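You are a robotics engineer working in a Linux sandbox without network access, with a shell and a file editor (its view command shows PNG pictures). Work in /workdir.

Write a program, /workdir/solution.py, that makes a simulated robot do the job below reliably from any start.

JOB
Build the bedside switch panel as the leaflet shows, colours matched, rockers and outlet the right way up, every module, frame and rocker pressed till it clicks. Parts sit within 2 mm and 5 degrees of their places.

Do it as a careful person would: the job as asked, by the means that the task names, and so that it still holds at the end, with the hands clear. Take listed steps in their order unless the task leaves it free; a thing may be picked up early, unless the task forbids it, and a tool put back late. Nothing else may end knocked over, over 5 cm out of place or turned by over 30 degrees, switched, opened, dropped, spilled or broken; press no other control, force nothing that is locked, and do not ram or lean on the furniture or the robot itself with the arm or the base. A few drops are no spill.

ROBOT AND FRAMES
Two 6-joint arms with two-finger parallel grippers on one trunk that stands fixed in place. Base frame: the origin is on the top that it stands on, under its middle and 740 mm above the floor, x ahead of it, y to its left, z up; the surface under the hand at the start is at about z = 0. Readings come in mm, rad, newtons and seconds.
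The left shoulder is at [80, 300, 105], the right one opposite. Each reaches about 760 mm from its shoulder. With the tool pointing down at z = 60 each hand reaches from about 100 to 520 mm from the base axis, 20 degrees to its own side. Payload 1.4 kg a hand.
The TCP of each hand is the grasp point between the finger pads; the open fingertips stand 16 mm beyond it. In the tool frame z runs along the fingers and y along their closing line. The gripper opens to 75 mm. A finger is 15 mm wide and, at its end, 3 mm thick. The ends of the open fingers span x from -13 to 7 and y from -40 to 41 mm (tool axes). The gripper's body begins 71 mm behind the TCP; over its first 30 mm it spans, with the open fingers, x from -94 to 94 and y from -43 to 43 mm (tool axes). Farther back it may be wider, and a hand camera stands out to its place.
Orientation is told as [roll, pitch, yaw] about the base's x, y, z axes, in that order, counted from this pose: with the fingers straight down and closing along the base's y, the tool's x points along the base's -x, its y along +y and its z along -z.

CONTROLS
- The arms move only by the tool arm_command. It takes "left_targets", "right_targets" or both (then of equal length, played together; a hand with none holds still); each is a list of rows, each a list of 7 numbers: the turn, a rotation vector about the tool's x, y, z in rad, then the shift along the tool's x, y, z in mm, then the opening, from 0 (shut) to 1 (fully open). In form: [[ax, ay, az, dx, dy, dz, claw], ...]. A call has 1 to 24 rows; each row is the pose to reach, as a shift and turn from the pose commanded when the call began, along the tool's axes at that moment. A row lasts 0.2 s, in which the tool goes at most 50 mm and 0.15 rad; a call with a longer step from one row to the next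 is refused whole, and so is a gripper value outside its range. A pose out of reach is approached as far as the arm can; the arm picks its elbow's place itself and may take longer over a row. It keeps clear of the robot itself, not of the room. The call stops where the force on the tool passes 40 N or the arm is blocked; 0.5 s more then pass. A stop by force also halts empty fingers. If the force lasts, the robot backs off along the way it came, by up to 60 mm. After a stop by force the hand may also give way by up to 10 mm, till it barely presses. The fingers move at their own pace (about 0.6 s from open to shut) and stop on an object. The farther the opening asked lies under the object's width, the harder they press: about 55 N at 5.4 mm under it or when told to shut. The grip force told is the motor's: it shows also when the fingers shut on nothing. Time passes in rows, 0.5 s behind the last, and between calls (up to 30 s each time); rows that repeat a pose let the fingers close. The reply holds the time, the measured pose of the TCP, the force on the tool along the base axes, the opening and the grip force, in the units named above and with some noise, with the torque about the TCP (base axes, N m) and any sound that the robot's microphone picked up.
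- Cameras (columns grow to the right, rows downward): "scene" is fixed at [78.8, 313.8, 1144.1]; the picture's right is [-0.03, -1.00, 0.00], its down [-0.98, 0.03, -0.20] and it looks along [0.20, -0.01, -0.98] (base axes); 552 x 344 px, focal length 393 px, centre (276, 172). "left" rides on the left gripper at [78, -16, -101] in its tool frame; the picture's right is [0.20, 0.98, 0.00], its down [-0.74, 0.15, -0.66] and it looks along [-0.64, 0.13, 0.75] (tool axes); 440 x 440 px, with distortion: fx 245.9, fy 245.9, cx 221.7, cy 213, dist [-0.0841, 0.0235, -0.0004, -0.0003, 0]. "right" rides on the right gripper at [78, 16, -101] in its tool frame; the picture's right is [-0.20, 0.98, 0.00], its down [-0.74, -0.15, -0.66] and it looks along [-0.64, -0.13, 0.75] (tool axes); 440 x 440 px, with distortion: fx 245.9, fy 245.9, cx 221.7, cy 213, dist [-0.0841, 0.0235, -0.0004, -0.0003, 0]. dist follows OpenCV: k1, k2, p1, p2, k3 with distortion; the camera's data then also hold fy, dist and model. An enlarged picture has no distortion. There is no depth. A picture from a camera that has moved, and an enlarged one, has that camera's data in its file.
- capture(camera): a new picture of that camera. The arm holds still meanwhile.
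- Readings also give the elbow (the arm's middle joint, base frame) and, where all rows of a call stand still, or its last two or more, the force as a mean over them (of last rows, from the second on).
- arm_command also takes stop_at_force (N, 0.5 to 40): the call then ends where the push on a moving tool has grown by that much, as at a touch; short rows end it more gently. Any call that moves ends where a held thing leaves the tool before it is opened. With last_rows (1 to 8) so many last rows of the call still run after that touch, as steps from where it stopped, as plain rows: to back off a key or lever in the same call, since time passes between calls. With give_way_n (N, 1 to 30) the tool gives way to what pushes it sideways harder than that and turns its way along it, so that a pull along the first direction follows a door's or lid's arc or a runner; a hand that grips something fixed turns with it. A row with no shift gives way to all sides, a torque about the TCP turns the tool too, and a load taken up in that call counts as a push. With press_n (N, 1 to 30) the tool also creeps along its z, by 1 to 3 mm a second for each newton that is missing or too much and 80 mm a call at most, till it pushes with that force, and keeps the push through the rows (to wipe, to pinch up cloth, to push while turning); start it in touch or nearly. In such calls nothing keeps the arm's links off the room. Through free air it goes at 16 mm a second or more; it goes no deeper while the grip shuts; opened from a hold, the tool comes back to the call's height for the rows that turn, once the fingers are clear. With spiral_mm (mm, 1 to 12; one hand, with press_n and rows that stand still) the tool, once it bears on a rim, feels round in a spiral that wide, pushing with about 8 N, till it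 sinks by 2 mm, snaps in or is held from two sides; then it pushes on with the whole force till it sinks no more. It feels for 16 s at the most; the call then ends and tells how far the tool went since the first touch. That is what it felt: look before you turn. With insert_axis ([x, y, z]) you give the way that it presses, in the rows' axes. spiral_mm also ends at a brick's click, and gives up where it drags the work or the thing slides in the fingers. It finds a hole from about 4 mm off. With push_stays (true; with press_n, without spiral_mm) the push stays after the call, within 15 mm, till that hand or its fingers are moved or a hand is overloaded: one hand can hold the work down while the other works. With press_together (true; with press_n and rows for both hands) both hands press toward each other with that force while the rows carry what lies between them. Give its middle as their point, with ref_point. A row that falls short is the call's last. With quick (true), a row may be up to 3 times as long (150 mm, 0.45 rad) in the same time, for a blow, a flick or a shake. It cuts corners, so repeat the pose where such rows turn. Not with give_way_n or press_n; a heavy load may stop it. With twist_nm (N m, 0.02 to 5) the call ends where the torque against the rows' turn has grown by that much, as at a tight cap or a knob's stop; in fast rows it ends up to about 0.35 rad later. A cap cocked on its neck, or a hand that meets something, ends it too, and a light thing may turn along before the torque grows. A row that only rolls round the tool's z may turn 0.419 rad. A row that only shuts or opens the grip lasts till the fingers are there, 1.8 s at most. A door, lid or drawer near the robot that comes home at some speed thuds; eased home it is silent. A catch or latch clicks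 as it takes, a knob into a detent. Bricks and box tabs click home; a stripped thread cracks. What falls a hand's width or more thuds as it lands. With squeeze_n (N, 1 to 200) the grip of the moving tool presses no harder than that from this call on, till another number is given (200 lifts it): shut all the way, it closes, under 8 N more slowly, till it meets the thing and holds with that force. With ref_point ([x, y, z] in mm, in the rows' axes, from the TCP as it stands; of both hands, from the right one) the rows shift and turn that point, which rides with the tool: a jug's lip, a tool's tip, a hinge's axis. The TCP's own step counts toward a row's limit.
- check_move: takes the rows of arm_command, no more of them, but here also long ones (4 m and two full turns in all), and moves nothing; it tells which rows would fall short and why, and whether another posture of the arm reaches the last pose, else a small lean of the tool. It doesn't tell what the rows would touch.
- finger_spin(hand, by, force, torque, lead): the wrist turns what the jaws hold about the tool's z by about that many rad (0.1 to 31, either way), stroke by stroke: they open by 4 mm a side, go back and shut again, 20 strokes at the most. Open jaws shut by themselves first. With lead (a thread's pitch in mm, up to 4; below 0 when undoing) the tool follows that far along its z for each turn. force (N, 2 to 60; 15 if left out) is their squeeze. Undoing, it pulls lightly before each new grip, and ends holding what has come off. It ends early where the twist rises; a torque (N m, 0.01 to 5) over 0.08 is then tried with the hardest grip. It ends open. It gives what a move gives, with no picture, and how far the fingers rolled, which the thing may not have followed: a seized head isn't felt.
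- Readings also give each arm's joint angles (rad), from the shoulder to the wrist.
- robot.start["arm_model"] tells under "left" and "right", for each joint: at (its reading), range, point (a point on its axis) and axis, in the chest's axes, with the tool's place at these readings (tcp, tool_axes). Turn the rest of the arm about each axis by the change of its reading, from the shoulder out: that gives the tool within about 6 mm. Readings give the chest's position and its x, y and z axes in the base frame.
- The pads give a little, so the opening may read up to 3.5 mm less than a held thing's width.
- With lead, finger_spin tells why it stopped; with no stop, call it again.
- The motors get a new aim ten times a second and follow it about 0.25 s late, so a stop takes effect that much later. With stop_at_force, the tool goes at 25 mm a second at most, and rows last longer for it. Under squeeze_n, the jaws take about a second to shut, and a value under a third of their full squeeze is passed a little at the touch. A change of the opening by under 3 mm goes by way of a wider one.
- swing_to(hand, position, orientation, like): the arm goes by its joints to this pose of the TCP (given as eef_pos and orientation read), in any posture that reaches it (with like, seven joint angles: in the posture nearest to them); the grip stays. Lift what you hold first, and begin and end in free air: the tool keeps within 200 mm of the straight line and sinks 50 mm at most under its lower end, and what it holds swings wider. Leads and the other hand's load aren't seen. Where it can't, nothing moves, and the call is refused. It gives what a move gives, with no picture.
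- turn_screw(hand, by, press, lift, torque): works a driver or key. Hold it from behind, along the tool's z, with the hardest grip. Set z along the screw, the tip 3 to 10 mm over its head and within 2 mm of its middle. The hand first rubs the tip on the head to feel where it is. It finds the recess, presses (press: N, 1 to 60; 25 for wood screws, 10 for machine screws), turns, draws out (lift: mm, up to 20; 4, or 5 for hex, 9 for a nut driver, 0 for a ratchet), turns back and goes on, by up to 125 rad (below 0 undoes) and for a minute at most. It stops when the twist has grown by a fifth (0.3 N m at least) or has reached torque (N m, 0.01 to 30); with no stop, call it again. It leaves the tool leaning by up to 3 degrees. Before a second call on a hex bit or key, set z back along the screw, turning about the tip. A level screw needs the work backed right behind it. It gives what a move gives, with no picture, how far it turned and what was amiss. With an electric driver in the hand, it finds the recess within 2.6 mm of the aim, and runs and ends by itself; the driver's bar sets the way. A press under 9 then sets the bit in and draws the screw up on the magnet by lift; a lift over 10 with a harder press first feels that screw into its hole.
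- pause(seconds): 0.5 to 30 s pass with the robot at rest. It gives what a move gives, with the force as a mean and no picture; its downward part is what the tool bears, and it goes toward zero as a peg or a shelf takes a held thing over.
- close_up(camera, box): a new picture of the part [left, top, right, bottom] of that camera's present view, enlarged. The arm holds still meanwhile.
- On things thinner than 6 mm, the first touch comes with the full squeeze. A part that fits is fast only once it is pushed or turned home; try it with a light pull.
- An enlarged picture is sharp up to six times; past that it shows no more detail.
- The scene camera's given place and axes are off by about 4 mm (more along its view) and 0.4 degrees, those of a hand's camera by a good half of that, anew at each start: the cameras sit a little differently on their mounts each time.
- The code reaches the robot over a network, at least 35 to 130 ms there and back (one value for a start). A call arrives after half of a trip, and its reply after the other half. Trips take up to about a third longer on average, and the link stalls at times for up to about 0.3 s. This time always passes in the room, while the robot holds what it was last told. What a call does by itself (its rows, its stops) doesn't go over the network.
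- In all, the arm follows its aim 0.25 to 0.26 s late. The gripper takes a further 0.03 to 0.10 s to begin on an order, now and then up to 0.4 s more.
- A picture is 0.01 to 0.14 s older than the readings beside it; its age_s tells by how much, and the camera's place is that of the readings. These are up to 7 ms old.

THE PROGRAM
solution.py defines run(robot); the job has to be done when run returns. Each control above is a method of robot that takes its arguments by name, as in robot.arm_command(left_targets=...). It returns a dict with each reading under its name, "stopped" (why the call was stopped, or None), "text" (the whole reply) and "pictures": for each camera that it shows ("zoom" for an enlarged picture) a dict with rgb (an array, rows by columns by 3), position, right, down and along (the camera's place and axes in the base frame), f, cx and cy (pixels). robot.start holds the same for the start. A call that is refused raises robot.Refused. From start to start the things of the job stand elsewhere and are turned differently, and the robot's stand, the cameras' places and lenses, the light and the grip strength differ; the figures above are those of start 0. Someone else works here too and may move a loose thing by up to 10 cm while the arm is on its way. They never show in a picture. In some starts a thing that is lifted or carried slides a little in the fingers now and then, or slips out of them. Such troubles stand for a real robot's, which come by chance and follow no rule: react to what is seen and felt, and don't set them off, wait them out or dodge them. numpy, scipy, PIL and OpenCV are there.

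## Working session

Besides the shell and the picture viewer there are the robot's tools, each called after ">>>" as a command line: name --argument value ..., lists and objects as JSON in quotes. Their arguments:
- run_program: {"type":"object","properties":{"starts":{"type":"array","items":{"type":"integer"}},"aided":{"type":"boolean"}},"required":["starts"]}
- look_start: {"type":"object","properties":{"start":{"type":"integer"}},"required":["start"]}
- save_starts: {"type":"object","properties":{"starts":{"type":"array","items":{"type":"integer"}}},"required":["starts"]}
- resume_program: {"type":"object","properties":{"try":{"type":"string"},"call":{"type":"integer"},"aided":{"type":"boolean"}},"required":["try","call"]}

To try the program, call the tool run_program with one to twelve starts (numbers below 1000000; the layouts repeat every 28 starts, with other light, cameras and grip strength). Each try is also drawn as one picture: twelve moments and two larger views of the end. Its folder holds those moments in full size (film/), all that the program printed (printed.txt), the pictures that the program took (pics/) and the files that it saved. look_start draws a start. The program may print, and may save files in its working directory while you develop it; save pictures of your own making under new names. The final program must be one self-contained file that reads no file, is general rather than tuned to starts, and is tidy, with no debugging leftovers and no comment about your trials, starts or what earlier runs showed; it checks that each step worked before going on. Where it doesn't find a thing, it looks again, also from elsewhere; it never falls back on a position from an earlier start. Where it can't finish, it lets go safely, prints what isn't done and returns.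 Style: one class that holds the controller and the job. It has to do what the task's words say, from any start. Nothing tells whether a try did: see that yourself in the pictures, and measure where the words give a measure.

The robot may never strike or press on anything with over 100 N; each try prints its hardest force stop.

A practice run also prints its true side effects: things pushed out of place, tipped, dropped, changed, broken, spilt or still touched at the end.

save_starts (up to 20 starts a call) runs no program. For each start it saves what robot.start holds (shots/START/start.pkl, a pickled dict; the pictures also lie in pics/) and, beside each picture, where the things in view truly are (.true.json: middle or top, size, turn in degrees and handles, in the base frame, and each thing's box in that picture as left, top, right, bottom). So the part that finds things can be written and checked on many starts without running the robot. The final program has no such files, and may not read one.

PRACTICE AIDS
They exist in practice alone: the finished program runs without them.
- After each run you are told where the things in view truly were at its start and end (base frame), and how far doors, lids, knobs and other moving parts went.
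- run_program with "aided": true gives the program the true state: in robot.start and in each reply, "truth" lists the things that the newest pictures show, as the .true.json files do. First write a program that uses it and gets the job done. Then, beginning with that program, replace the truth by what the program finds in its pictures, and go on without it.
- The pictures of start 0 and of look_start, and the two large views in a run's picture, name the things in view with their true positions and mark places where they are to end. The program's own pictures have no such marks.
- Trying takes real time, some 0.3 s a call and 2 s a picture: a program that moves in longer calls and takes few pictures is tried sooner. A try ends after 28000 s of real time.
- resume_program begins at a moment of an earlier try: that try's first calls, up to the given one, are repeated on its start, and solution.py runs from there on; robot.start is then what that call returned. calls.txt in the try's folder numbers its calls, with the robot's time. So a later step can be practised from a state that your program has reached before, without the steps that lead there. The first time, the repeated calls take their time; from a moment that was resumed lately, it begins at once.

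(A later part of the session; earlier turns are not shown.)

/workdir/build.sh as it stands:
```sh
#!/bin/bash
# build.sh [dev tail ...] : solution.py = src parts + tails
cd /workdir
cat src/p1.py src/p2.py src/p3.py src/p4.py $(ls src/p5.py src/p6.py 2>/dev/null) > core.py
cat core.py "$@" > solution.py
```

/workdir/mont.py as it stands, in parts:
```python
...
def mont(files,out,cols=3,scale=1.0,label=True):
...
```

>>> run_program --starts '[107,112,113,115,116,118,120,121,122,123,124,127]' --aided false

```text
start 107: the program ran to its end; ended at 1184 s after 531 calls; force stops 0; side effects: none; picture: runs/037_start107/film.png
truly, at the start (base frame, mm): switch box middle [296.0, 325.0, 26.0], turned -90.0 degrees; red switch module middle [168.0, 480.0, 18.0], turned 101.0 degrees; do-not-disturb rocker middle [189.0, 55.0, 5.0], turned -14.0 degrees; green switch module middle [471.0, 653.0, 18.0], turned -116.0 degrees; make-up-room rocker middle [276.0, 60.0, 5.0], turned -29.0 degrees; blue switch module middle [418.0, 593.0, 18.0], turned -102.0 degrees; bed lamp rocker middle [256.0, -31.0, 5.0], turned 57.0 degrees; yellow switch module middle [122.0, 614.0, 18.0], turned 32.0 degrees; desk lamp rocker middle [364.0, 57.0, 5.0], turned 10.0 degrees; grey switch module middle [299.0, 573.0, 18.0], turned 97.0 degrees; master rocker middle [532.0, 16.0, 5.0], turned 94.0 degrees; outlet module middle [318.0, 659.0, 18.0], turned 37.0 degrees; cover frame middle [432.0, 498.0, 6.0], turned -86.0 degrees; cover frame middle [423.0, 360.0, 6.0], turned 0.0 degrees; cover frame middle [432.0, 250.0, 6.0], turned -77.0 degrees; cover frame middle [436.0, 99.0, 6.0], turned -89.0 degrees
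truly, at the end (base frame, mm): switch box middle [296.0, 325.0, 26.0], turned -90.0 degrees; red switch module middle [296.0, 466.0, 46.0], turned 90.0 degrees; do-not-disturb rocker middle [296.0, 465.0, 65.0], turned -90.0 degrees; green switch module middle [296.0, 443.0, 46.0], turned 90.0 degrees; make-up-room rocker middle [296.0, 443.0, 65.0], turned -90.0 degrees; blue switch module middle [296.0, 380.0, 46.0], turned 90.0 degrees; bed lamp rocker middle [296.0, 380.0, 65.0], turned -90.0 degrees; yellow switch module middle [296.0, 357.0, 46.0], turned 90.0 degrees; desk lamp rocker middle [296.0, 357.0, 65.0], turned -90.0 degrees; grey switch module middle [297.0, 282.0, 46.0], turned 90.0 degrees; master rocker middle [297.0, 282.0, 65.0], turned -90.0 degrees; outlet module middle [297.0, 196.0, 46.0], turned -90.0 degrees; cover frame middle [296.0, 454.0, 58.0], turned -180.0 degrees; cover frame middle [296.0, 368.0, 58.0], turned -90.0 degrees; cover frame middle [297.0, 282.0, 58.0], turned -180.0 degrees; cover frame middle [297.0, 196.0, 58.0], turned -89.0 degrees
The panel is built.

start 112: the program ran to its end; ended at 1371 s after 561 calls; force stops 0; side effects: none; picture: runs/037_start112/film.png
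truly, at the start (base frame, mm): switch box middle [250.0, 321.0, 26.0], turned -84.0 degrees; red switch module middle [127.0, 571.0, 18.0], turned 118.0 degrees; do-not-disturb rocker middle [218.0, 23.0, 5.0], turned 79.0 degrees; green switch module middle [395.0, 684.0, 18.0], turned -112.0 degrees; make-up-room rocker middle [232.0, 67.0, 5.0], turned -98.0 degrees; blue switch module middle [393.0, 522.0, 18.0], turned -175.0 degrees; bed lamp rocker middle [284.0, -18.0, 5.0], turned -47.0 degrees; yellow switch module middle [189.0, 586.0, 18.0], turned 16.0 degrees; desk lamp rocker middle [347.0, 57.0, 5.0], turned -114.0 degrees; grey switch module middle [330.0, 564.0, 18.0], turned -94.0 degrees; master rocker middle [434.0, -19.0, 5.0], turned 40.0 degrees; outlet module middle [283.0, 646.0, 18.0], turned 104.0 degrees; cover frame middle [474.0, 519.0, 6.0], turned 102.0 degrees; cover frame middle [415.0, 385.0, 6.0], turned -95.0 degrees; cover frame middle [416.0, 254.0, 6.0], turned -97.0 degrees; cover frame middle [446.0, 133.0, 6.0], turned -93.0 degrees
truly, at the end (base frame, mm): switch box middle [250.0, 321.0, 26.0], turned -84.0 degrees; red switch module middle [234.0, 460.0, 46.0], turned 96.0 degrees; do-not-disturb rocker middle [234.0, 460.0, 65.0], turned -84.0 degrees; green switch module middle [237.0, 438.0, 46.0], turned 96.0 degrees; make-up-room rocker middle [237.0, 438.0, 65.0], turned -84.0 degrees; blue switch module middle [244.0, 375.0, 46.0], turned 96.0 degrees; bed lamp rocker middle [244.0, 375.0, 65.0], turned -83.0 degrees; yellow switch module middle [247.0, 352.0, 46.0], turned -83.0 degrees; desk lamp rocker middle [247.0, 352.0, 65.0], turned -84.0 degrees; grey switch module middle [255.0, 278.0, 46.0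], turned 96.0 degrees; master rocker middle [255.0, 278.0, 65.0], turned -83.0 degrees; outlet module middle [265.0, 193.0, 46.0], turned -84.0 degrees; cover frame middle [236.0, 449.0, 58.0], turned 97.0 degrees; cover frame middle [245.0, 364.0, 58.0], turned 97.0 degrees; cover frame middle [255.0, 278.0, 58.0], turned -174.0 degrees; cover frame middle [265.0, 193.0, 58.0], turned -173.0 degrees
grey rocker: the spot for it is not free
The panel is built.

start 113: the program ran to its end; ended at 1144 s after 515 calls; force stops 0; side effects: none; picture: runs/037_start113/film.png
truly, at the start (base frame, mm): switch box middle [264.0, 301.0, 26.0], turned -97.0 degrees; red switch module middle [151.0, 559.0, 18.0], turned -63.0 degrees; do-not-disturb rocker middle [370.0, -44.0, 5.0], turned 82.0 degrees; green switch module middle [492.0, 687.0, 18.0], turned -136.0 degrees; make-up-room rocker middle [114.0, 111.0, 5.0], turned -76.0 degrees; blue switch module middle [496.0, 612.0, 18.0], turned 51.0 degrees; bed lamp rocker middle [228.0, 17.0, 5.0], turned -3.0 degrees; yellow switch module middle [214.0, 563.0, 18.0], turned 10.0 degrees; desk lamp rocker middle [295.0, 54.0, 5.0], turned 62.0 degrees; grey switch module middle [368.0, 558.0, 18.0], turned -102.0 degrees; master rocker middle [434.0, 27.0, 5.0], turned -155.0 degrees; outlet module middle [329.0, 668.0, 18.0], turned -37.0 degrees; cover frame middle [455.0, 493.0, 6.0], turned 1.0 degrees; cover frame middle [462.0, 381.0, 6.0], turned -99.0 degrees; cover frame middle [452.0, 263.0, 6.0], turned -79.0 degrees; cover frame middle [416.0, 148.0, 6.0], turned -99.0 degrees
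truly, at the end (base frame, mm): switch box middle [264.0, 301.0, 26.0], turned -97.0 degrees; red switch module middle [281.0, 440.0, 46.0], turned -97.0 degrees; do-not-disturb rocker middle [281.0, 440.0, 65.0], turned -96.0 degrees; green switch module middle [279.0, 418.0, 46.0], turned -97.0 degrees; make-up-room rocker middle [279.0, 418.0, 65.0], turned -97.0 degrees; blue switch module middle [271.0, 355.0, 46.0], turned 83.0 degrees; bed lamp rocker middle [271.0, 355.0, 65.0], turned -97.0 degrees; yellow switch module middle [268.0, 332.0, 46.0], turned -97.0 degrees; desk lamp rocker middle [268.0, 332.0, 65.0], turned -96.0 degrees; grey switch module middle [259.0, 258.0, 46.0], turned 83.0 degrees; master rocker middle [259.0, 258.0, 65.0], turned -97.0 degrees; outlet module middle [249.0, 173.0, 46.0], turned -97.0 degrees; cover frame middle [280.0, 429.0, 58.0], turned -7.0 degrees; cover frame middle [270.0, 344.0, 58.0], turned 83.0 degrees; cover frame middle [259.0, 258.0, 58.0], turned -97.0 degrees; cover frame middle [249.0, 173.0, 58.0], turned 83.0 degrees
frame 3: left arm: stopped in row 8 (left hand): the held thing left the tool; the commanded pose is now the measured one
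The panel is built.

start 115: the program ran to its end; ended at 1357 s after 576 calls; force stops 0; side effects: none; picture: runs/037_start115/film.png
truly, at the start (base frame, mm): switch box middle [252.0, 421.0, 26.0], turned -84.0 degrees; red switch module middle [252.0, 679.0, 18.0], turned 96.0 degrees; do-not-disturb rocker middle [391.0, 116.0, 5.0], turned -10.0 degrees; green switch module middle [493.0, 748.0, 18.0], turned -116.0 degrees; make-up-room rocker middle [218.0, 171.0, 5.0], turned -29.0 degrees; blue switch module middle [409.0, 761.0, 18.0], turned -137.0 degrees; bed lamp rocker middle [172.0, 26.0, 5.0], turned 85.0 degrees; yellow switch module middle [114.0, 668.0, 18.0], turned 40.0 degrees; desk lamp rocker middle [329.0, 148.0, 5.0], turned -91.0 degrees; grey switch module middle [407.0, 679.0, 18.0], turned -99.0 degrees; master rocker middle [478.0, 84.0, 5.0], turned -45.0 degrees; outlet module middle [330.0, 762.0, 18.0], turned 173.0 degrees; cover frame middle [453.0, 573.0, 6.0], turned -86.0 degrees; cover frame middle [474.0, 455.0, 6.0], turned -87.0 degrees; cover frame middle [444.0, 348.0, 6.0], turned 7.0 degrees; cover frame middle [445.0, 234.0, 6.0], turned -80.0 degrees
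truly, at the end (base frame, mm): switch box middle [252.0, 421.0, 26.0], turned -84.0 degrees; red switch module middle [237.0, 561.0, 46.0], turned 96.0 degrees; do-not-disturb rocker middle [237.0, 561.0, 65.0], turned -84.0 degrees; green switch module middle [239.0, 538.0, 46.0], turned 97.0 degrees; make-up-room rocker middle [239.0, 538.0, 65.0], turned -83.0 degrees; blue switch module middle [246.0, 475.0, 46.0], turned 97.0 degrees; bed lamp rocker middle [246.0, 476.0, 65.0], turned -83.0 degrees; yellow switch module middle [248.0, 453.0, 46.0], turned 96.0 degrees; desk lamp rocker middle [248.0, 453.0, 65.0], turned -82.0 degrees; grey switch module middle [256.0, 379.0, 46.0], turned -84.0 degrees; master rocker middle [256.0, 379.0, 65.0], turned -84.0 degrees; outlet module middle [266.0, 293.0, 46.0], turned -84.0 degrees; cover frame middle [238.0, 550.0, 58.0], turned -83.0 degrees; cover frame middle [247.0, 464.0, 58.0], turned -84.0 degrees; cover frame middle [256.0, 379.0, 58.0], turned -84.0 degrees; cover frame middle [266.0, 293.0, 58.0], turned -174.0 degrees
The panel is built.

start 116: the program ran to its end; ended at 1458 s after 622 calls; force stops 0; side effects: none; picture: runs/037_start116/film.png
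truly, at the start (base frame, mm): switch box middle [287.0, 304.0, 26.0], turned -90.0 degrees; red switch module middle [288.0, 566.0, 18.0], turned -1.0 degrees; do-not-disturb rocker middle [446.0, 58.0, 5.0], turned -109.0 degrees; green switch module middle [349.0, 661.0, 18.0], turned 51.0 degrees; make-up-room rocker middle [155.0, 99.0, 5.0], turned 40.0 degrees; blue switch module middle [481.0, 594.0, 18.0], turned -172.0 degrees; bed lamp rocker middle [180.0, -46.0, 5.0], turned -104.0 degrees; yellow switch module middle [87.0, 539.0, 18.0], turned 61.0 degrees; desk lamp rocker middle [374.0, 22.0, 5.0], turned 171.0 degrees; grey switch module middle [347.0, 582.0, 18.0], turned -95.0 degrees; master rocker middle [515.0, 31.0, 5.0], turned -110.0 degrees; outlet module middle [201.0, 590.0, 18.0], turned -67.0 degrees; cover frame middle [437.0, 482.0, 6.0], turned -90.0 degrees; cover frame middle [440.0, 365.0, 6.0], turned -98.0 degrees; cover frame middle [445.0, 254.0, 6.0], turned -94.0 degrees; cover frame middle [457.0, 142.0, 6.0], turned -86.0 degrees
truly, at the end (base frame, mm): switch box middle [287.0, 304.0, 26.0], turned -90.0 degrees; do-not-disturb rocker middle [287.0, 445.0, 66.0], turned -90.0 degrees; make-up-room rocker middle [287.0, 422.0, 65.0], turned -89.0 degrees; blue switch module middle [287.0, 359.0, 46.0], turned -90.0 degrees; bed lamp rocker middle [287.0, 359.0, 65.0], turned -91.0 degrees; yellow switch module middle [287.0, 336.0, 46.0], turned -89.0 degrees; desk lamp rocker middle [287.0, 336.0, 65.0], turned -90.0 degrees; grey switch module middle [287.0, 261.0, 46.0], turned 90.0 degrees; master rocker middle [287.0, 261.0, 65.0], turned -90.0 degrees; outlet module middle [288.0, 175.0, 46.0], turned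 -90.0 degrees; cover frame middle [287.0, 433.0, 58.0], turned 180.0 degrees; cover frame middle [287.0, 347.0, 58.0], turned -179.0 degrees; cover frame middle [287.0, 261.0, 58.0], turned -90.0 degrees; cover frame middle [288.0, 175.0, 58.0], turned -90.0 degrees; drip grid middle [322.0, -123.0, 13.0], turned 0.0 degrees; conditioner bottle middle [332.0, -195.0, 65.0], turned -90.0 degrees
The panel is built.

start 118: the program ran to its end; ended at 1456 s after 626 calls; force stops 0; side effects: none; picture: runs/037_start118/film.png
truly, at the start (base frame, mm): switch box middle [223.0, 105.0, 26.0], turned -101.0 degrees; red switch module middle [227.0, 352.0, 18.0], turned 94.0 degrees; do-not-disturb rocker middle [205.0, -246.0, 5.0], turned -164.0 degrees; green switch module middle [373.0, 394.0, 18.0], turned -105.0 degrees; make-up-room rocker middle [113.0, -158.0, 5.0], turned -79.0 degrees; blue switch module middle [468.0, 450.0, 18.0], turned -87.0 degrees; yellow switch module middle [244.0, 483.0, 18.0], turned 150.0 degrees; desk lamp rocker middle [354.0, -160.0, 5.0], turned -172.0 degrees; grey switch module middle [311.0, 361.0, 18.0], turned -90.0 degrees; master rocker middle [425.0, -169.0, 5.0], turned 39.0 degrees; outlet module middle [355.0, 460.0, 18.0], turned 56.0 degrees; cover frame middle [456.0, 301.0, 6.0], turned -55.0 degrees; cover frame middle [475.0, 176.0, 6.0], turned -86.0 degrees; cover frame middle [404.0, 64.0, 6.0], turned 169.0 degrees; cover frame middle [432.0, -57.0, 6.0], turned -96.0 degrees; body wash bottle middle [412.0, -395.0, 65.0], turned -90.0 degrees
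truly, at the end (base frame, mm): switch box middle [223.0, 105.0, 26.0], turned -101.0 degrees; do-not-disturb rocker middle [249.0, 243.0, 65.0], turned -101.0 degrees; green switch module middle [245.0, 220.0, 46.0], turned 79.0 degrees; make-up-room rocker middle [245.0, 220.0, 65.0], turned -101.0 degrees; blue switch module middle [233.0, 158.0, 46.0], turned 79.0 degrees; bed lamp rocker middle [233.0, 158.0, 65.0], turned -100.0 degrees; yellow switch module middle [229.0, 136.0, 46.0], turned 79.0 degrees; desk lamp rocker middle [229.0, 136.0, 65.0], turned -101.0 degrees; grey switch module middle [215.0, 63.0, 46.0], turned 79.0 degrees; master rocker middle [215.0, 63.0, 65.0], turned -100.0 degrees; outlet module middle [199.0, -22.0, 46.0], turned -101.0 degrees; cover frame middle [247.0, 232.0, 58.0], turned 169.0 degrees; cover frame middle [231.0, 147.0, 58.0], turned 79.0 degrees; cover frame middle [215.0, 63.0, 58.0], turned -11.0 degrees; cover frame middle [199.0, -22.0, 58.0], turned -101.0 degrees; drip grid middle [322.0, -323.0, 13.0], turned 0.0 degrees
The panel is built.

start 120: the program ran to its end; ended at 1276 s after 547 calls; force stops 0; side effects: none; picture: runs/037_start120/film.png
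truly, at the start (base frame, mm): switch box middle [286.0, 13.0, 26.0], turned -91.0 degrees; red switch module middle [159.0, 169.0, 18.0], turned 8.0 degrees; do-not-disturb rocker middle [447.0, -261.0, 5.0], turned 79.0 degrees; green switch module middle [420.0, 378.0, 18.0], turned -173.0 degrees; make-up-room rocker middle [87.0, -79.0, 5.0], turned 128.0 degrees; blue switch module middle [461.0, 271.0, 18.0], turned -93.0 degrees; yellow switch module middle [178.0, 258.0, 18.0], turned -69.0 degrees; desk lamp rocker middle [237.0, -271.0, 5.0], turned -82.0 degrees; grey switch module middle [341.0, 256.0, 18.0], turned -145.0 degrees; master rocker middle [431.0, -325.0, 5.0], turned 81.0 degrees; outlet module middle [316.0, 371.0, 18.0], turned -115.0 degrees; cover frame middle [437.0, 187.0, 6.0], turned -83.0 degrees; cover frame middle [458.0, 72.0, 6.0], turned 175.0 degrees; cover frame middle [455.0, -34.0, 6.0], turned -85.0 degrees; cover frame middle [457.0, -187.0, 6.0], turned -2.0 degrees; drip grid middle [322.0, -423.0, 13.0], turned 0.0 degrees
truly, at the end (base frame, mm): switch box middle [286.0, 13.0, 26.0], turned -91.0 degrees; do-not-disturb rocker middle [289.0, 153.0, 65.0], turned -91.0 degrees; green switch module middle [289.0, 130.0, 46.0], turned 89.0 degrees; make-up-room rocker middle [289.0, 130.0, 65.0], turned -91.0 degrees; blue switch module middle [287.0, 67.0, 46.0], turned 89.0 degrees; bed lamp rocker middle [287.0, 67.0, 65.0], turned -91.0 degrees; yellow switch module middle [287.0, 44.0, 46.0], turned 89.0 degrees; desk lamp rocker middle [287.0, 44.0, 65.0], turned -92.0 degrees; grey switch module middle [285.0, -30.0, 46.0], turned -91.0 degrees; master rocker middle [285.0, -30.0, 65.0], turned -91.0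 degrees; outlet module middle [283.0, -116.0, 46.0], turned -92.0 degrees; cover frame middle [289.0, 142.0, 58.0], turned 178.0 degrees; cover frame middle [287.0, 56.0, 58.0], turned 179.0 degrees; cover frame middle [285.0, -30.0, 58.0], turned -91.0 degrees; cover frame middle [283.0, -116.0, 58.0], turned -1.0 degrees; drip grid middle [322.0, -423.0, 13.0], turned 0.0 degrees
grey rocker: the fingers missed it
The panel is built.

start 121: the program ran to its end; ended at 1036 s after 484 calls; force stops 0; side effects: none; picture: runs/037_start121/film.png
truly, at the start (base frame, mm): switch box middle [282.0, 317.0, 26.0], turned -99.0 degrees; red switch module middle [161.0, 568.0, 18.0], turned -82.0 degrees; do-not-disturb rocker middle [335.0, -23.0, 5.0], turned 136.0 degrees; green switch module middle [416.0, 680.0, 18.0], turned -63.0 degrees; make-up-room rocker middle [247.0, 37.0, 5.0], turned -11.0 degrees; blue switch module middle [518.0, 597.0, 18.0], turned -97.0 degrees; bed lamp rocker middle [170.0, 47.0, 5.0], turned 5.0 degrees; yellow switch module middle [136.0, 633.0, 18.0], turned -69.0 degrees; desk lamp rocker middle [317.0, 69.0, 5.0], turned 33.0 degrees; grey switch module middle [323.0, 563.0, 18.0], turned -173.0 degrees; master rocker middle [452.0, 20.0, 5.0], turned -70.0 degrees; outlet module middle [287.0, 630.0, 18.0], turned -6.0 degrees; cover frame middle [441.0, 491.0, 6.0], turned -89.0 degrees; cover frame middle [434.0, 380.0, 6.0], turned -90.0 degrees; cover frame middle [433.0, 246.0, 6.0], turned -86.0 degrees; cover frame middle [436.0, 144.0, 6.0], turned -90.0 degrees
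truly, at the end (base frame, mm): switch box middle [282.0, 317.0, 26.0], turned -99.0 degrees; red switch module middle [304.0, 456.0, 46.0], turned -99.0 degrees; do-not-disturb rocker middle [304.0, 456.0, 65.0], turned -99.0 degrees; green switch module middle [300.0, 433.0, 46.0], turned 81.0 degrees; make-up-room rocker middle [300.0, 433.0, 65.0], turned -99.0 degrees; blue switch module middle [291.0, 371.0, 46.0], turned 81.0 degrees; bed lamp rocker middle [291.0, 371.0, 65.0], turned -99.0 degrees; yellow switch module middle [287.0, 348.0, 46.0], turned -99.0 degrees; desk lamp rocker middle [287.0, 348.0, 65.0], turned -99.0 degrees; grey switch module middle [276.0, 274.0, 46.0], turned 81.0 degrees; master rocker middle [276.0, 274.0, 65.0], turned -99.0 degrees; outlet module middle [263.0, 189.0, 46.0], turned -99.0 degrees; cover frame middle [302.0, 445.0, 58.0], turned -99.0 degrees; cover frame middle [289.0, 359.0, 58.0], turned -99.0 degrees; cover frame middle [276.0, 274.0, 58.0], turned -99.0 degrees; cover frame middle [263.0, 189.0, 58.0], turned -99.0 degrees
The panel is built.

start 122: the program ran to its end; ended at 1413 s after 595 calls; force stops 0; side effects: none; picture: runs/037_start122/film.png
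truly, at the start (base frame, mm): switch box middle [269.0, 117.0, 26.0], turned -89.0 degrees; red switch module middle [221.0, 379.0, 18.0], turned -99.0 degrees; do-not-disturb rocker middle [328.0, -230.0, 5.0], turned 80.0 degrees; green switch module middle [471.0, 422.0, 18.0], turned -163.0 degrees; make-up-room rocker middle [210.0, -121.0, 5.0], turned 110.0 degrees; blue switch module middle [407.0, 380.0, 18.0], turned -87.0 degrees; bed lamp rocker middle [226.0, -226.0, 5.0], turned -72.0 degrees; desk lamp rocker middle [281.0, -166.0, 5.0], turned -160.0 degrees; grey switch module middle [325.0, 365.0, 18.0], turned -107.0 degrees; master rocker middle [452.0, -190.0, 5.0], turned -110.0 degrees; outlet module middle [366.0, 454.0, 18.0], turned -91.0 degrees; cover frame middle [422.0, 292.0, 6.0], turned -85.0 degrees; cover frame middle [399.0, 166.0, 6.0], turned -97.0 degrees; cover frame middle [457.0, 50.0, 6.0], turned -90.0 degrees; cover frame middle [439.0, -72.0, 6.0], turned -86.0 degrees; body wash bottle middle [412.0, -395.0, 65.0], turned -90.0 degrees
truly, at the end (base frame, mm): switch box middle [269.0, 117.0, 26.0], turned -89.0 degrees; do-not-disturb rocker middle [266.0, 258.0, 65.0], turned -89.0 degrees; green switch module middle [267.0, 235.0, 46.0], turned -89.0 degrees; make-up-room rocker middle [267.0, 235.0, 65.0], turned -89.0 degrees; blue switch module middle [268.0, 172.0, 46.0], turned 91.0 degrees; bed lamp rocker middle [268.0, 172.0, 65.0], turned -88.0 degrees; desk lamp rocker middle [269.0, 149.0, 65.0], turned -89.0 degrees; grey switch module middle [270.0, 74.0, 46.0], turned 91.0 degrees; master rocker middle [270.0, 74.0, 65.0], turned -88.0 degrees; outlet module middle [272.0, -12.0, 46.0], turned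 -89.0 degrees; cover frame middle [266.0, 246.0, 58.0], turned -179.0 degrees; cover frame middle [268.0, 160.0, 58.0], turned 91.0 degrees; cover frame middle [270.0, 74.0, 58.0], turned -89.0 degrees; cover frame middle [272.0, -12.0, 58.0], turned -89.0 degrees; drip grid middle [322.0, -323.0, 13.0], turned 0.0 degrees; conditioner bottle middle [332.0, -395.0, 65.0], turned -90.0 degrees
The panel is built.

start 123: the program ran to its end; ended at 1326 s after 561 calls; force stops 0; side effects: none; picture: runs/037_start123/film.png
truly, at the start (base frame, mm): switch box middle [294.0, 302.0, 26.0], turned -90.0 degrees; red switch module middle [82.0, 455.0, 18.0], turned 169.0 degrees; do-not-disturb rocker middle [221.0, -62.0, 5.0], turned 9.0 degrees; green switch module middle [347.0, 584.0, 18.0], turned -15.0 degrees; make-up-room rocker middle [171.0, 101.0, 5.0], turned 126.0 degrees; blue switch module middle [483.0, 569.0, 18.0], turned -28.0 degrees; bed lamp rocker middle [288.0, -4.0, 5.0], turned 152.0 degrees; yellow switch module middle [293.0, 566.0, 18.0], turned 6.0 degrees; desk lamp rocker middle [242.0, 67.0, 5.0], turned -128.0 degrees; grey switch module middle [206.0, 584.0, 18.0], turned 29.0 degrees; master rocker middle [423.0, -27.0, 5.0], turned -114.0 degrees; outlet module middle [343.0, 679.0, 18.0], turned -95.0 degrees; cover frame middle [480.0, 479.0, 6.0], turned -90.0 degrees; cover frame middle [434.0, 377.0, 6.0], turned -88.0 degrees; cover frame middle [450.0, 243.0, 6.0], turned 94.0 degrees; cover frame middle [443.0, 131.0, 6.0], turned -86.0 degrees
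truly, at the end (base frame, mm): switch box middle [294.0, 302.0, 26.0], turned -90.0 degrees; do-not-disturb rocker middle [293.0, 443.0, 65.0], turned -90.0 degrees; make-up-room rocker middle [294.0, 420.0, 65.0], turned -90.0 degrees; bed lamp rocker middle [294.0, 357.0, 65.0], turned -90.0 degrees; desk lamp rocker middle [294.0, 334.0, 65.0], turned -89.0 degrees; grey switch module middle [294.0, 259.0, 46.0], turned -90.0 degrees; master rocker middle [294.0, 259.0, 65.0], turned -90.0 degrees; outlet module middle [294.0, 173.0, 46.0], turned -90.0 degrees; cover frame middle [294.0, 431.0, 58.0], turned -90.0 degrees; cover frame middle [294.0, 345.0, 58.0], turned 180.0 degrees; cover frame middle [294.0, 259.0, 58.0], turned 0.0 degrees; cover frame middle [294.0, 173.0, 58.0], turned 180.0 degrees; drip grid middle [322.0, -123.0, 13.0], turned 0.0 degrees; shampoo bottle middle [252.0, -195.0, 65.0], turned -90.0 degrees; conditioner bottle middle [332.0, -195.0, 65.0], turned -90.0 degrees; body wash bottle middle [412.0, -195.0, 65.0], turned -90.0 degrees
The panel is built.

start 124: the program ran to its end; ended at 1436 s after 569 calls; force stops 0; side effects: none; picture: runs/037_start124/film.png
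truly, at the start (base frame, mm): switch box middle [297.0, 110.0, 26.0], turned -90.0 degrees; red switch module middle [189.0, 397.0, 18.0], turned 87.0 degrees; do-not-disturb rocker middle [368.0, -244.0, 5.0], turned -72.0 degrees; green switch module middle [455.0, 450.0, 18.0], turned -105.0 degrees; make-up-room rocker middle [121.0, -71.0, 5.0], turned -129.0 degrees; blue switch module middle [478.0, 361.0, 18.0], turned 95.0 degrees; bed lamp rocker middle [243.0, -169.0, 5.0], turned 22.0 degrees; yellow switch module middle [100.0, 474.0, 18.0], turned -8.0 degrees; desk lamp rocker middle [312.0, -167.0, 5.0], turned 115.0 degrees; grey switch module middle [328.0, 383.0, 18.0], turned -95.0 degrees; master rocker middle [465.0, -173.0, 5.0], turned -74.0 degrees; outlet module middle [335.0, 451.0, 18.0], turned -90.0 degrees; cover frame middle [451.0, 281.0, 6.0], turned -75.0 degrees; cover frame middle [460.0, 163.0, 6.0], turned -96.0 degrees; cover frame middle [437.0, 53.0, 6.0], turned -90.0 degrees; cover frame middle [450.0, -63.0, 6.0], turned 61.0 degrees
truly, at the end (base frame, mm): switch box middle [297.0, 110.0, 26.0], turned -90.0 degrees; red switch module middle [297.0, 250.0, 46.0], turned -90.0 degrees; do-not-disturb rocker middle [297.0, 250.0, 65.0], turned -90.0 degrees; green switch module middle [297.0, 228.0, 46.0], turned 90.0 degrees; make-up-room rocker middle [297.0, 228.0, 65.0], turned -90.0 degrees; blue switch module middle [297.0, 164.0, 46.0], turned -90.0 degrees; bed lamp rocker middle [297.0, 164.0, 65.0], turned -90.0 degrees; yellow switch module middle [297.0, 142.0, 46.0], turned -90.0 degrees; desk lamp rocker middle [297.0, 142.0, 65.0], turned -90.0 degrees; grey switch module middle [297.0, 67.0,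 46.0], turned 90.0 degrees; master rocker middle [297.0, 67.0, 65.0], turned -90.0 degrees; outlet module middle [297.0, -19.0, 46.0], turned -90.0 degrees; cover frame middle [297.0, 239.0, 58.0], turned -180.0 degrees; cover frame middle [297.0, 153.0, 58.0], turned 90.0 degrees; cover frame middle [297.0, 67.0, 58.0], turned -180.0 degrees; cover frame middle [297.0, -19.0, 58.0], turned -90.0 degrees
blue rocker: the left hand does not reach there
The panel is built.

start 127: the program ran to its end; ended at 1238 s after 540 calls; force stops 0; side effects: none; picture: runs/037_start127/film.png
truly, at the start (base frame, mm): switch box middle [275.0, 314.0, 26.0], turned -98.0 degrees; red switch module middle [143.0, 506.0, 18.0], turned -124.0 degrees; do-not-disturb rocker middle [405.0, -58.0, 5.0], turned -87.0 degrees; green switch module middle [432.0, 669.0, 18.0], turned -159.0 degrees; make-up-room rocker middle [104.0, 87.0, 5.0], turned 100.0 degrees; blue switch module middle [440.0, 609.0, 18.0], turned -105.0 degrees; bed lamp rocker middle [276.0, -43.0, 5.0], turned 142.0 degrees; yellow switch module middle [173.0, 668.0, 18.0], turned -31.0 degrees; desk lamp rocker middle [277.0, 57.0, 5.0], turned -19.0 degrees; master rocker middle [469.0, 9.0, 5.0], turned -29.0 degrees; outlet module middle [256.0, 674.0, 18.0], turned -176.0 degrees; cover frame middle [435.0, 499.0, 6.0], turned -89.0 degrees; cover frame middle [432.0, 378.0, 6.0], turned -94.0 degrees; cover frame middle [417.0, 261.0, 6.0], turned -89.0 degrees; cover frame middle [426.0, 145.0, 6.0], turned -88.0 degrees; brown pump head middle [411.0, -270.0, 9.0], turned -90.0 degrees
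truly, at the end (base frame, mm): switch box middle [275.0, 314.0, 26.0], turned -98.0 degrees; red switch module middle [293.0, 453.0, 47.0], turned -97.0 degrees; do-not-disturb rocker middle [293.0, 453.0, 66.0], turned -97.0 degrees; green switch module middle [290.0, 430.0, 47.0], turned -98.0 degrees; make-up-room rocker middle [290.0, 430.0, 66.0], turned -97.0 degrees; blue switch module middle [282.0, 367.0, 46.0], turned -97.0 degrees; bed lamp rocker middle [282.0, 367.0, 65.0], turned -98.0 degrees; yellow switch module middle [279.0, 345.0, 46.0], turned -98.0 degrees; desk lamp rocker middle [279.0, 345.0, 65.0], turned -98.0 degrees; grey switch module middle [269.0, 271.0, 46.0], turned 83.0 degrees; master rocker middle [269.0, 271.0, 65.0], turned -98.0 degrees; outlet module middle [258.0, 186.0, 46.0], turned -98.0 degrees; cover frame middle [292.0, 441.0, 58.0], turned -97.0 degrees; cover frame middle [280.0, 356.0, 58.0], turned -97.0 degrees; cover frame middle [269.0, 271.0, 58.0], turned 173.0 degrees; cover frame middle [258.0, 186.0, 58.0], turned -98.0 degrees
grey module: left arm: stopped in row 6 (left hand): the held thing left the tool; the commanded pose is now the measured one
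The panel is built.
```

```bash
cd /workdir && cat snaps.py | head -40; ls runs/037_start127 runs/037_start127/film | head -40; head -c 1500 runs/037_start127/calls.txt
```

```text
import re,glob,sys
for d in sorted(glob.glob('runs/%s_*'%sys.argv[1])):
    out=[]; cur=None; F=''; ph=''
    L=open(d+'/dev.txt').read().split('\n')
    for i,l in enumerate(L):
        m=re.search(r'^ *\d+ +\d+ (take|press) (\w+) ?(\w*)',l)
        if m: cur=m[2][:2]+(m[3][:1] if m[2]!='frame' else m[3]); ph='t' if m[1]=='press' else 'g'
        if "'heard'" in l:
            s=re.search(r"'heard': '(.*?)'",l)[1]; n=re.search(r'stroke to h (\S+) F (\S+):',L[i+1])
            out.append('%s:%s%s'%(cur,'' if s=='snap' else s.upper(),ph+(n[2].replace('.0','') if n else '?')))
    print(d[-3:],sum('THUD' not in o for o in out),' '.join(out))
runs/037_start127:
calls.txt
film
film.png
pics
printed.txt
solution.py

runs/037_start127/film:
00_0s.png
01_34s.png
02_75s.png
03_142s.png
04_208s.png
05_297s.png
06_428s.png
07_594s.png
08_772s.png
09_953s.png
10_1113s.png
11_1238s.png
1 5.2 s swing_to
2 5.5 s check_move
3 7.1 s arm_command
4 11.5 s arm_command
5 11.6 s close_up
6 13.6 s arm_command
7 13.7 s capture
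8 17.5 s check_move
9 23.0 s arm_command
10 28.4 s arm_command
11 30.6 s arm_command
12 30.7 s capture
13 34.2 s close_up
14 36.2 s close_up
15 36.6 s close_up
16 38.4 s close_up
17 44.6 s close_up
18 46.8 s check_move
19 49.1 s arm_command
20 49.2 s capture
21 51.8 s close_up
22 52.3 s close_up
23 52.9 s close_up
24 53.3 s close_up
25 58.3 s check_move
26 63.7 s arm_command
27 69.1 s arm_command
28 73.1 s arm_command
29 73.2 s capture
30 74.7 s close_up
31 75.9 s close_up
32 77.8 s close_up
33 78.1 s close_up
34 78.8 s check_move
35 83.8 s arm_command
36 83.9 s close_up
37 89.3 s arm_command
38 91.8 s arm_command
39 93.3 s arm_command
40 95.1 s arm_command
41 95.2 s close_up
42 95.8 s check_move
43 99.6 s arm_command
44 99.7 s close_up
45 105.5 s arm_command
46 110.8 s arm_command
47 110.8 s close_up
48 116.4 s arm_command
49 121.7 s arm_command
50 121.7 s close_up
51 127.6 s arm_command
52 127.6 s close_up
53 132.0 s arm_command
54 134.8 s arm_command
55 136.0 s arm_command
56 137.2 s arm_command
57 138.4 s arm_command
58 139.6 s arm_command
59 140.9 s arm_command
60 142.1 s arm_command
61 143.3 s arm_command
62 144.5 s arm_command
63 146.1 s arm_command
64 147.7 s arm_command
65 149.3 s arm_command
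66 150.0 s check_move
67 151.0 s arm_command
68 154.4 s arm_command
69 154.5 s close_up
70 160.0 s arm_command
71 165.3 s arm_command
72 167.7 s a
```

View /workdir/runs/037_start127/film.png

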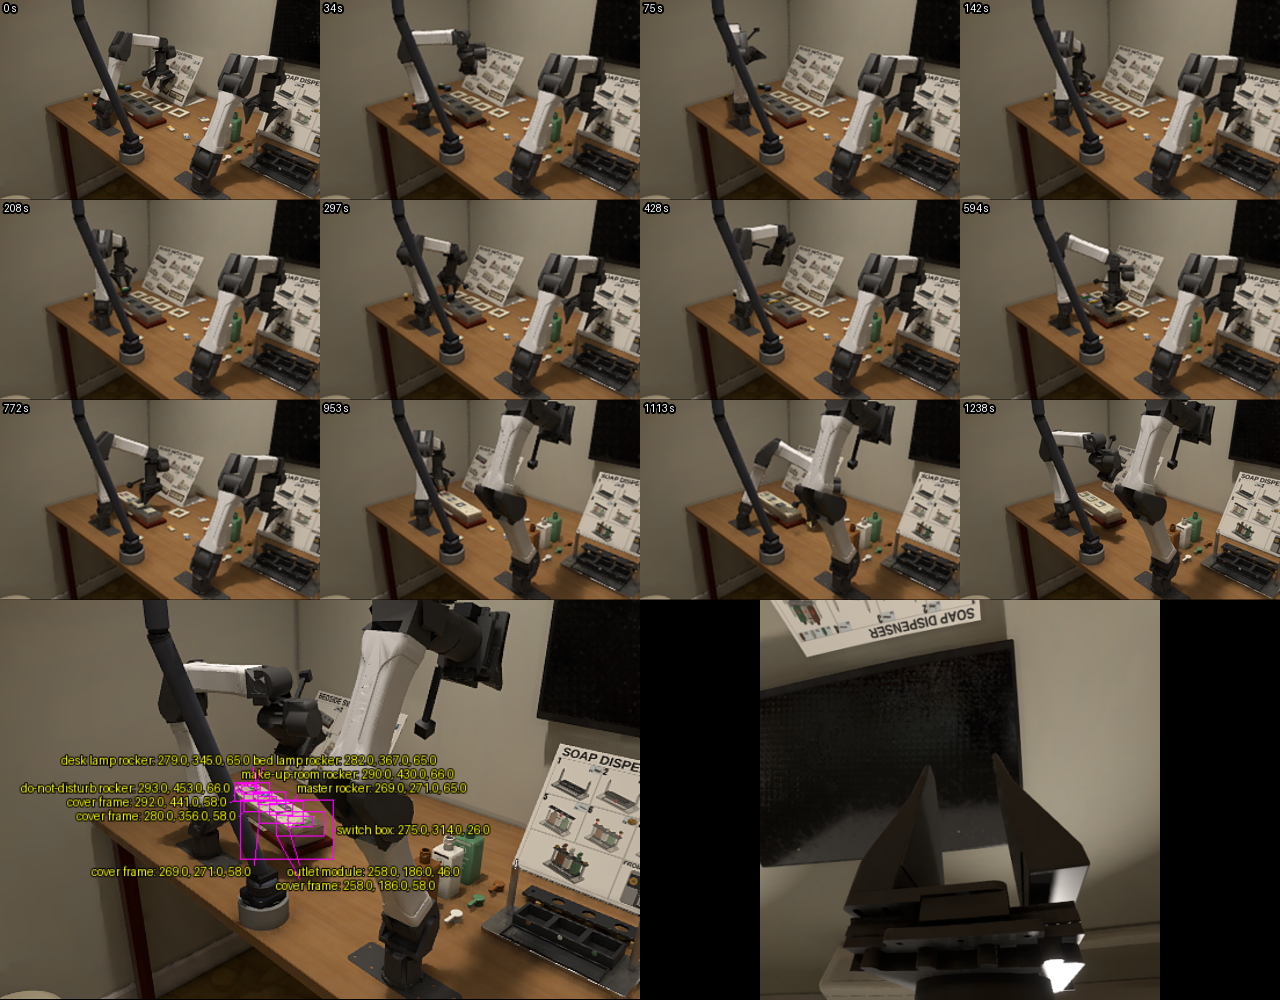

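```bash
cd /workdir && cat mont.py; for s in 112 120 124; do echo == $s; cat runs/037_start$s/printed.txt; ls runs/037_start$s/pics | grep png | wc -l; ls runs/037_start$s/pics | grep png | tail -22 | tr '\n' ' '; echo; done
```

```text
import sys,cv2,numpy as np,os
def mont(files,out,cols=3,scale=1.0,label=True):
    ims=[]
    for f in files:
        im=cv2.imread(f) if isinstance(f,str) else f
        if scale!=1: im=cv2.resize(im,None,fx=scale,fy=scale,interpolation=cv2.INTER_CUBIC if scale>1 else cv2.INTER_AREA)
        if label and isinstance(f,str): cv2.putText(im,os.path.basename(f)[:-4],(3,14),0,0.5,(0,255,255),1)
        ims.append(im)
    H=max(i.shape[0] for i in ims);W=max(i.shape[1] for i in ims)
    ims=[cv2.copyMakeBorder(i,0,H-i.shape[0],0,W-i.shape[1],0) for i in ims]
    while len(ims)%cols: ims.append(ims[0]*0)
    cv2.imwrite(out,np.vstack([np.hstack(ims[i:i+cols]) for i in range(0,len(ims),cols)]))
if __name__=='__main__':
    mont(sys.argv[4:],sys.argv[1],int(sys.argv[2]),float(sys.argv[3]))
== 112
grey rocker: the spot for it is not free
The panel is built.
115
491_zoom.png 497_zoom.png 509_zoom.png 514_zoom.png 517_zoom.png 520_zoom.png 523_zoom.png 527_zoom.png 534_zoom.png 540_zoom.png 543_zoom.png 546_zoom.png 549_zoom.png 553_zoom.png 563_zoom.png 568_zoom.png 586_zoom.png 592_zoom.png 595_zoom.png 598_zoom.png 601_zoom.png 605_zoom.png 
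== 120
grey rocker: the fingers missed it
The panel is built.
103
469_zoom.png 472_zoom.png 476_zoom.png 478_zoom.png 494_zoom.png 500_zoom.png 513_zoom.png 518_zoom.png 521_zoom.png 525_zoom.png 527_zoom.png 530_zoom.png 539_zoom.png 544_zoom.png 548_zoom.png 551_zoom.png 566_zoom.png 575_zoom.png 580_zoom.png 584_zoom.png 587_zoom.png 589_zoom.png 
== 124
blue rocker: the left hand does not reach there
The panel is built.
116
515_zoom.png 518_zoom.png 521_zoom.png 525_zoom.png 528_zoom.png 536_zoom.png 544_zoom.png 548_zoom.png 551_zoom.png 560_zoom.png 565_zoom.png 579_zoom.png 585_zoom.png 588_zoom.png 591_zoom.png 600_zoom.png 601_right.png 602_zoom.png 607_zoom.png 612_zoom.png 615_zoom.png 618_zoom.png 
```

```bash
cd /workdir && mkdir -p v && python3 - <<'E'
import glob,cv2
from mont import mont
fs=[]
for d in sorted(glob.glob('runs/037_*')):
    f=sorted(glob.glob(d+'/pics/*.png'))[-1]
    im=cv2.resize(cv2.imread(f),(300,300),interpolation=cv2.INTER_AREA); cv2.putText(im,d[-3:],(3,14),0,0.5,(0,255,255),1); fs.append(im)
mont(fs,'v/o.png',4)
fs=[]
for f in sorted(glob.glob('runs/037_start112/pics/*.png'))[-10:]+sorted(glob.glob('runs/037_start120/pics/*.png'))[-10:]:
    im=cv2.resize(cv2.imread(f),(260,260),interpolation=cv2.INTER_AREA); cv2.putText(im,f[14:17]+' '+f[-12:-4],(3,14),0,0.5,(0,255,255),1); fs.append(im)
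mont(fs,'v/o2.png',5)
E
```

```text
(no output)
```

View /workdir/v/o.png

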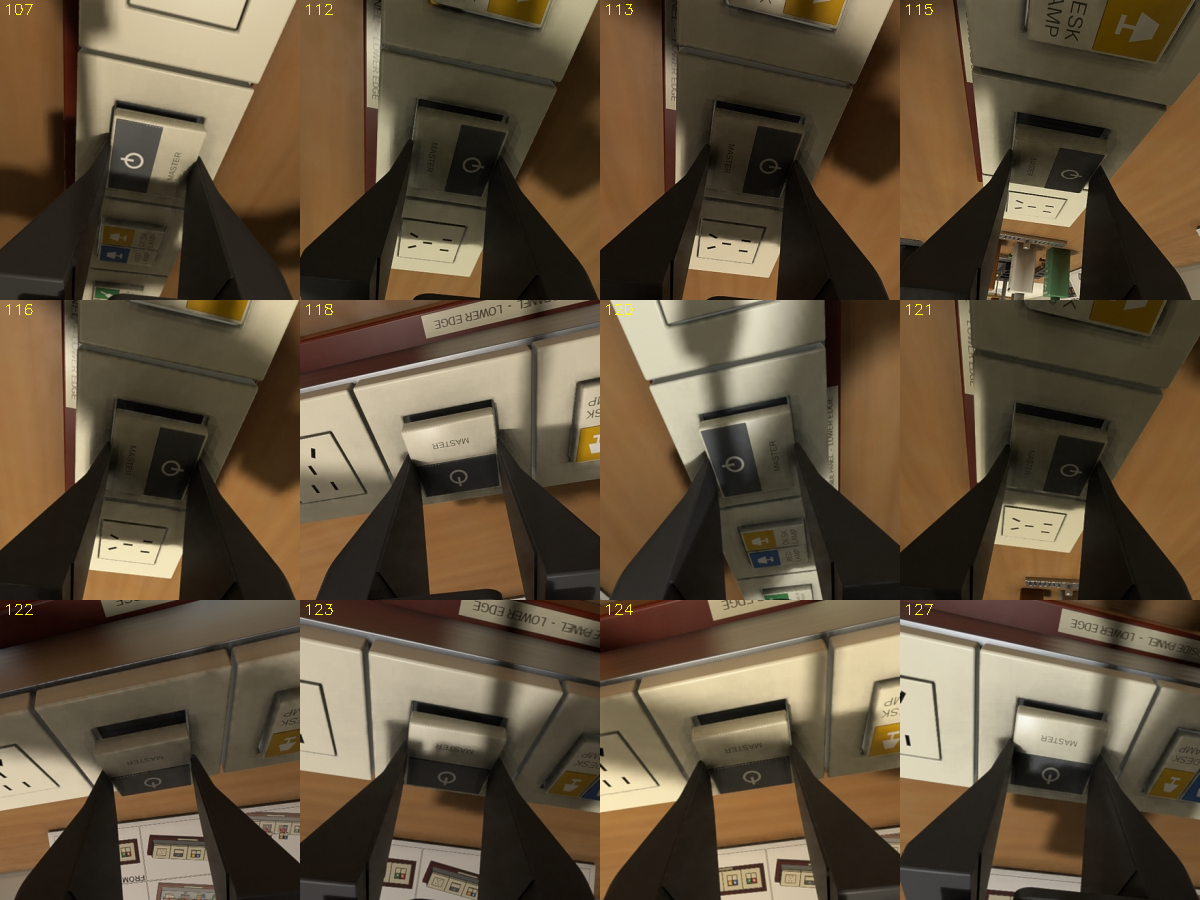

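View /workdir/v/o2.png

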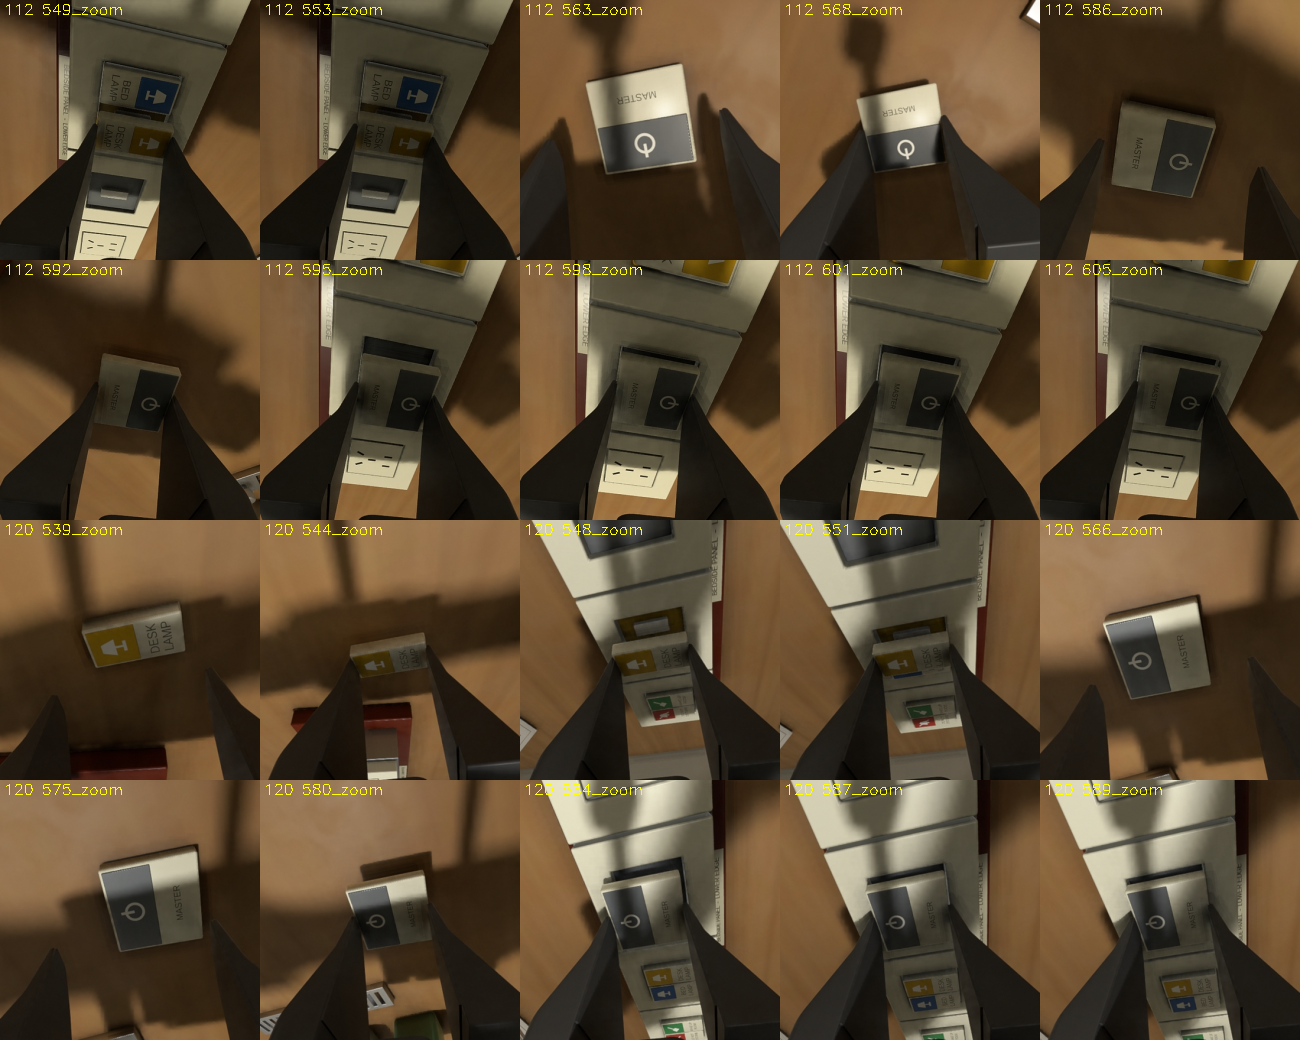

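```bash
cd /workdir && ./build.sh tail.py
```

```text
(no output)
```

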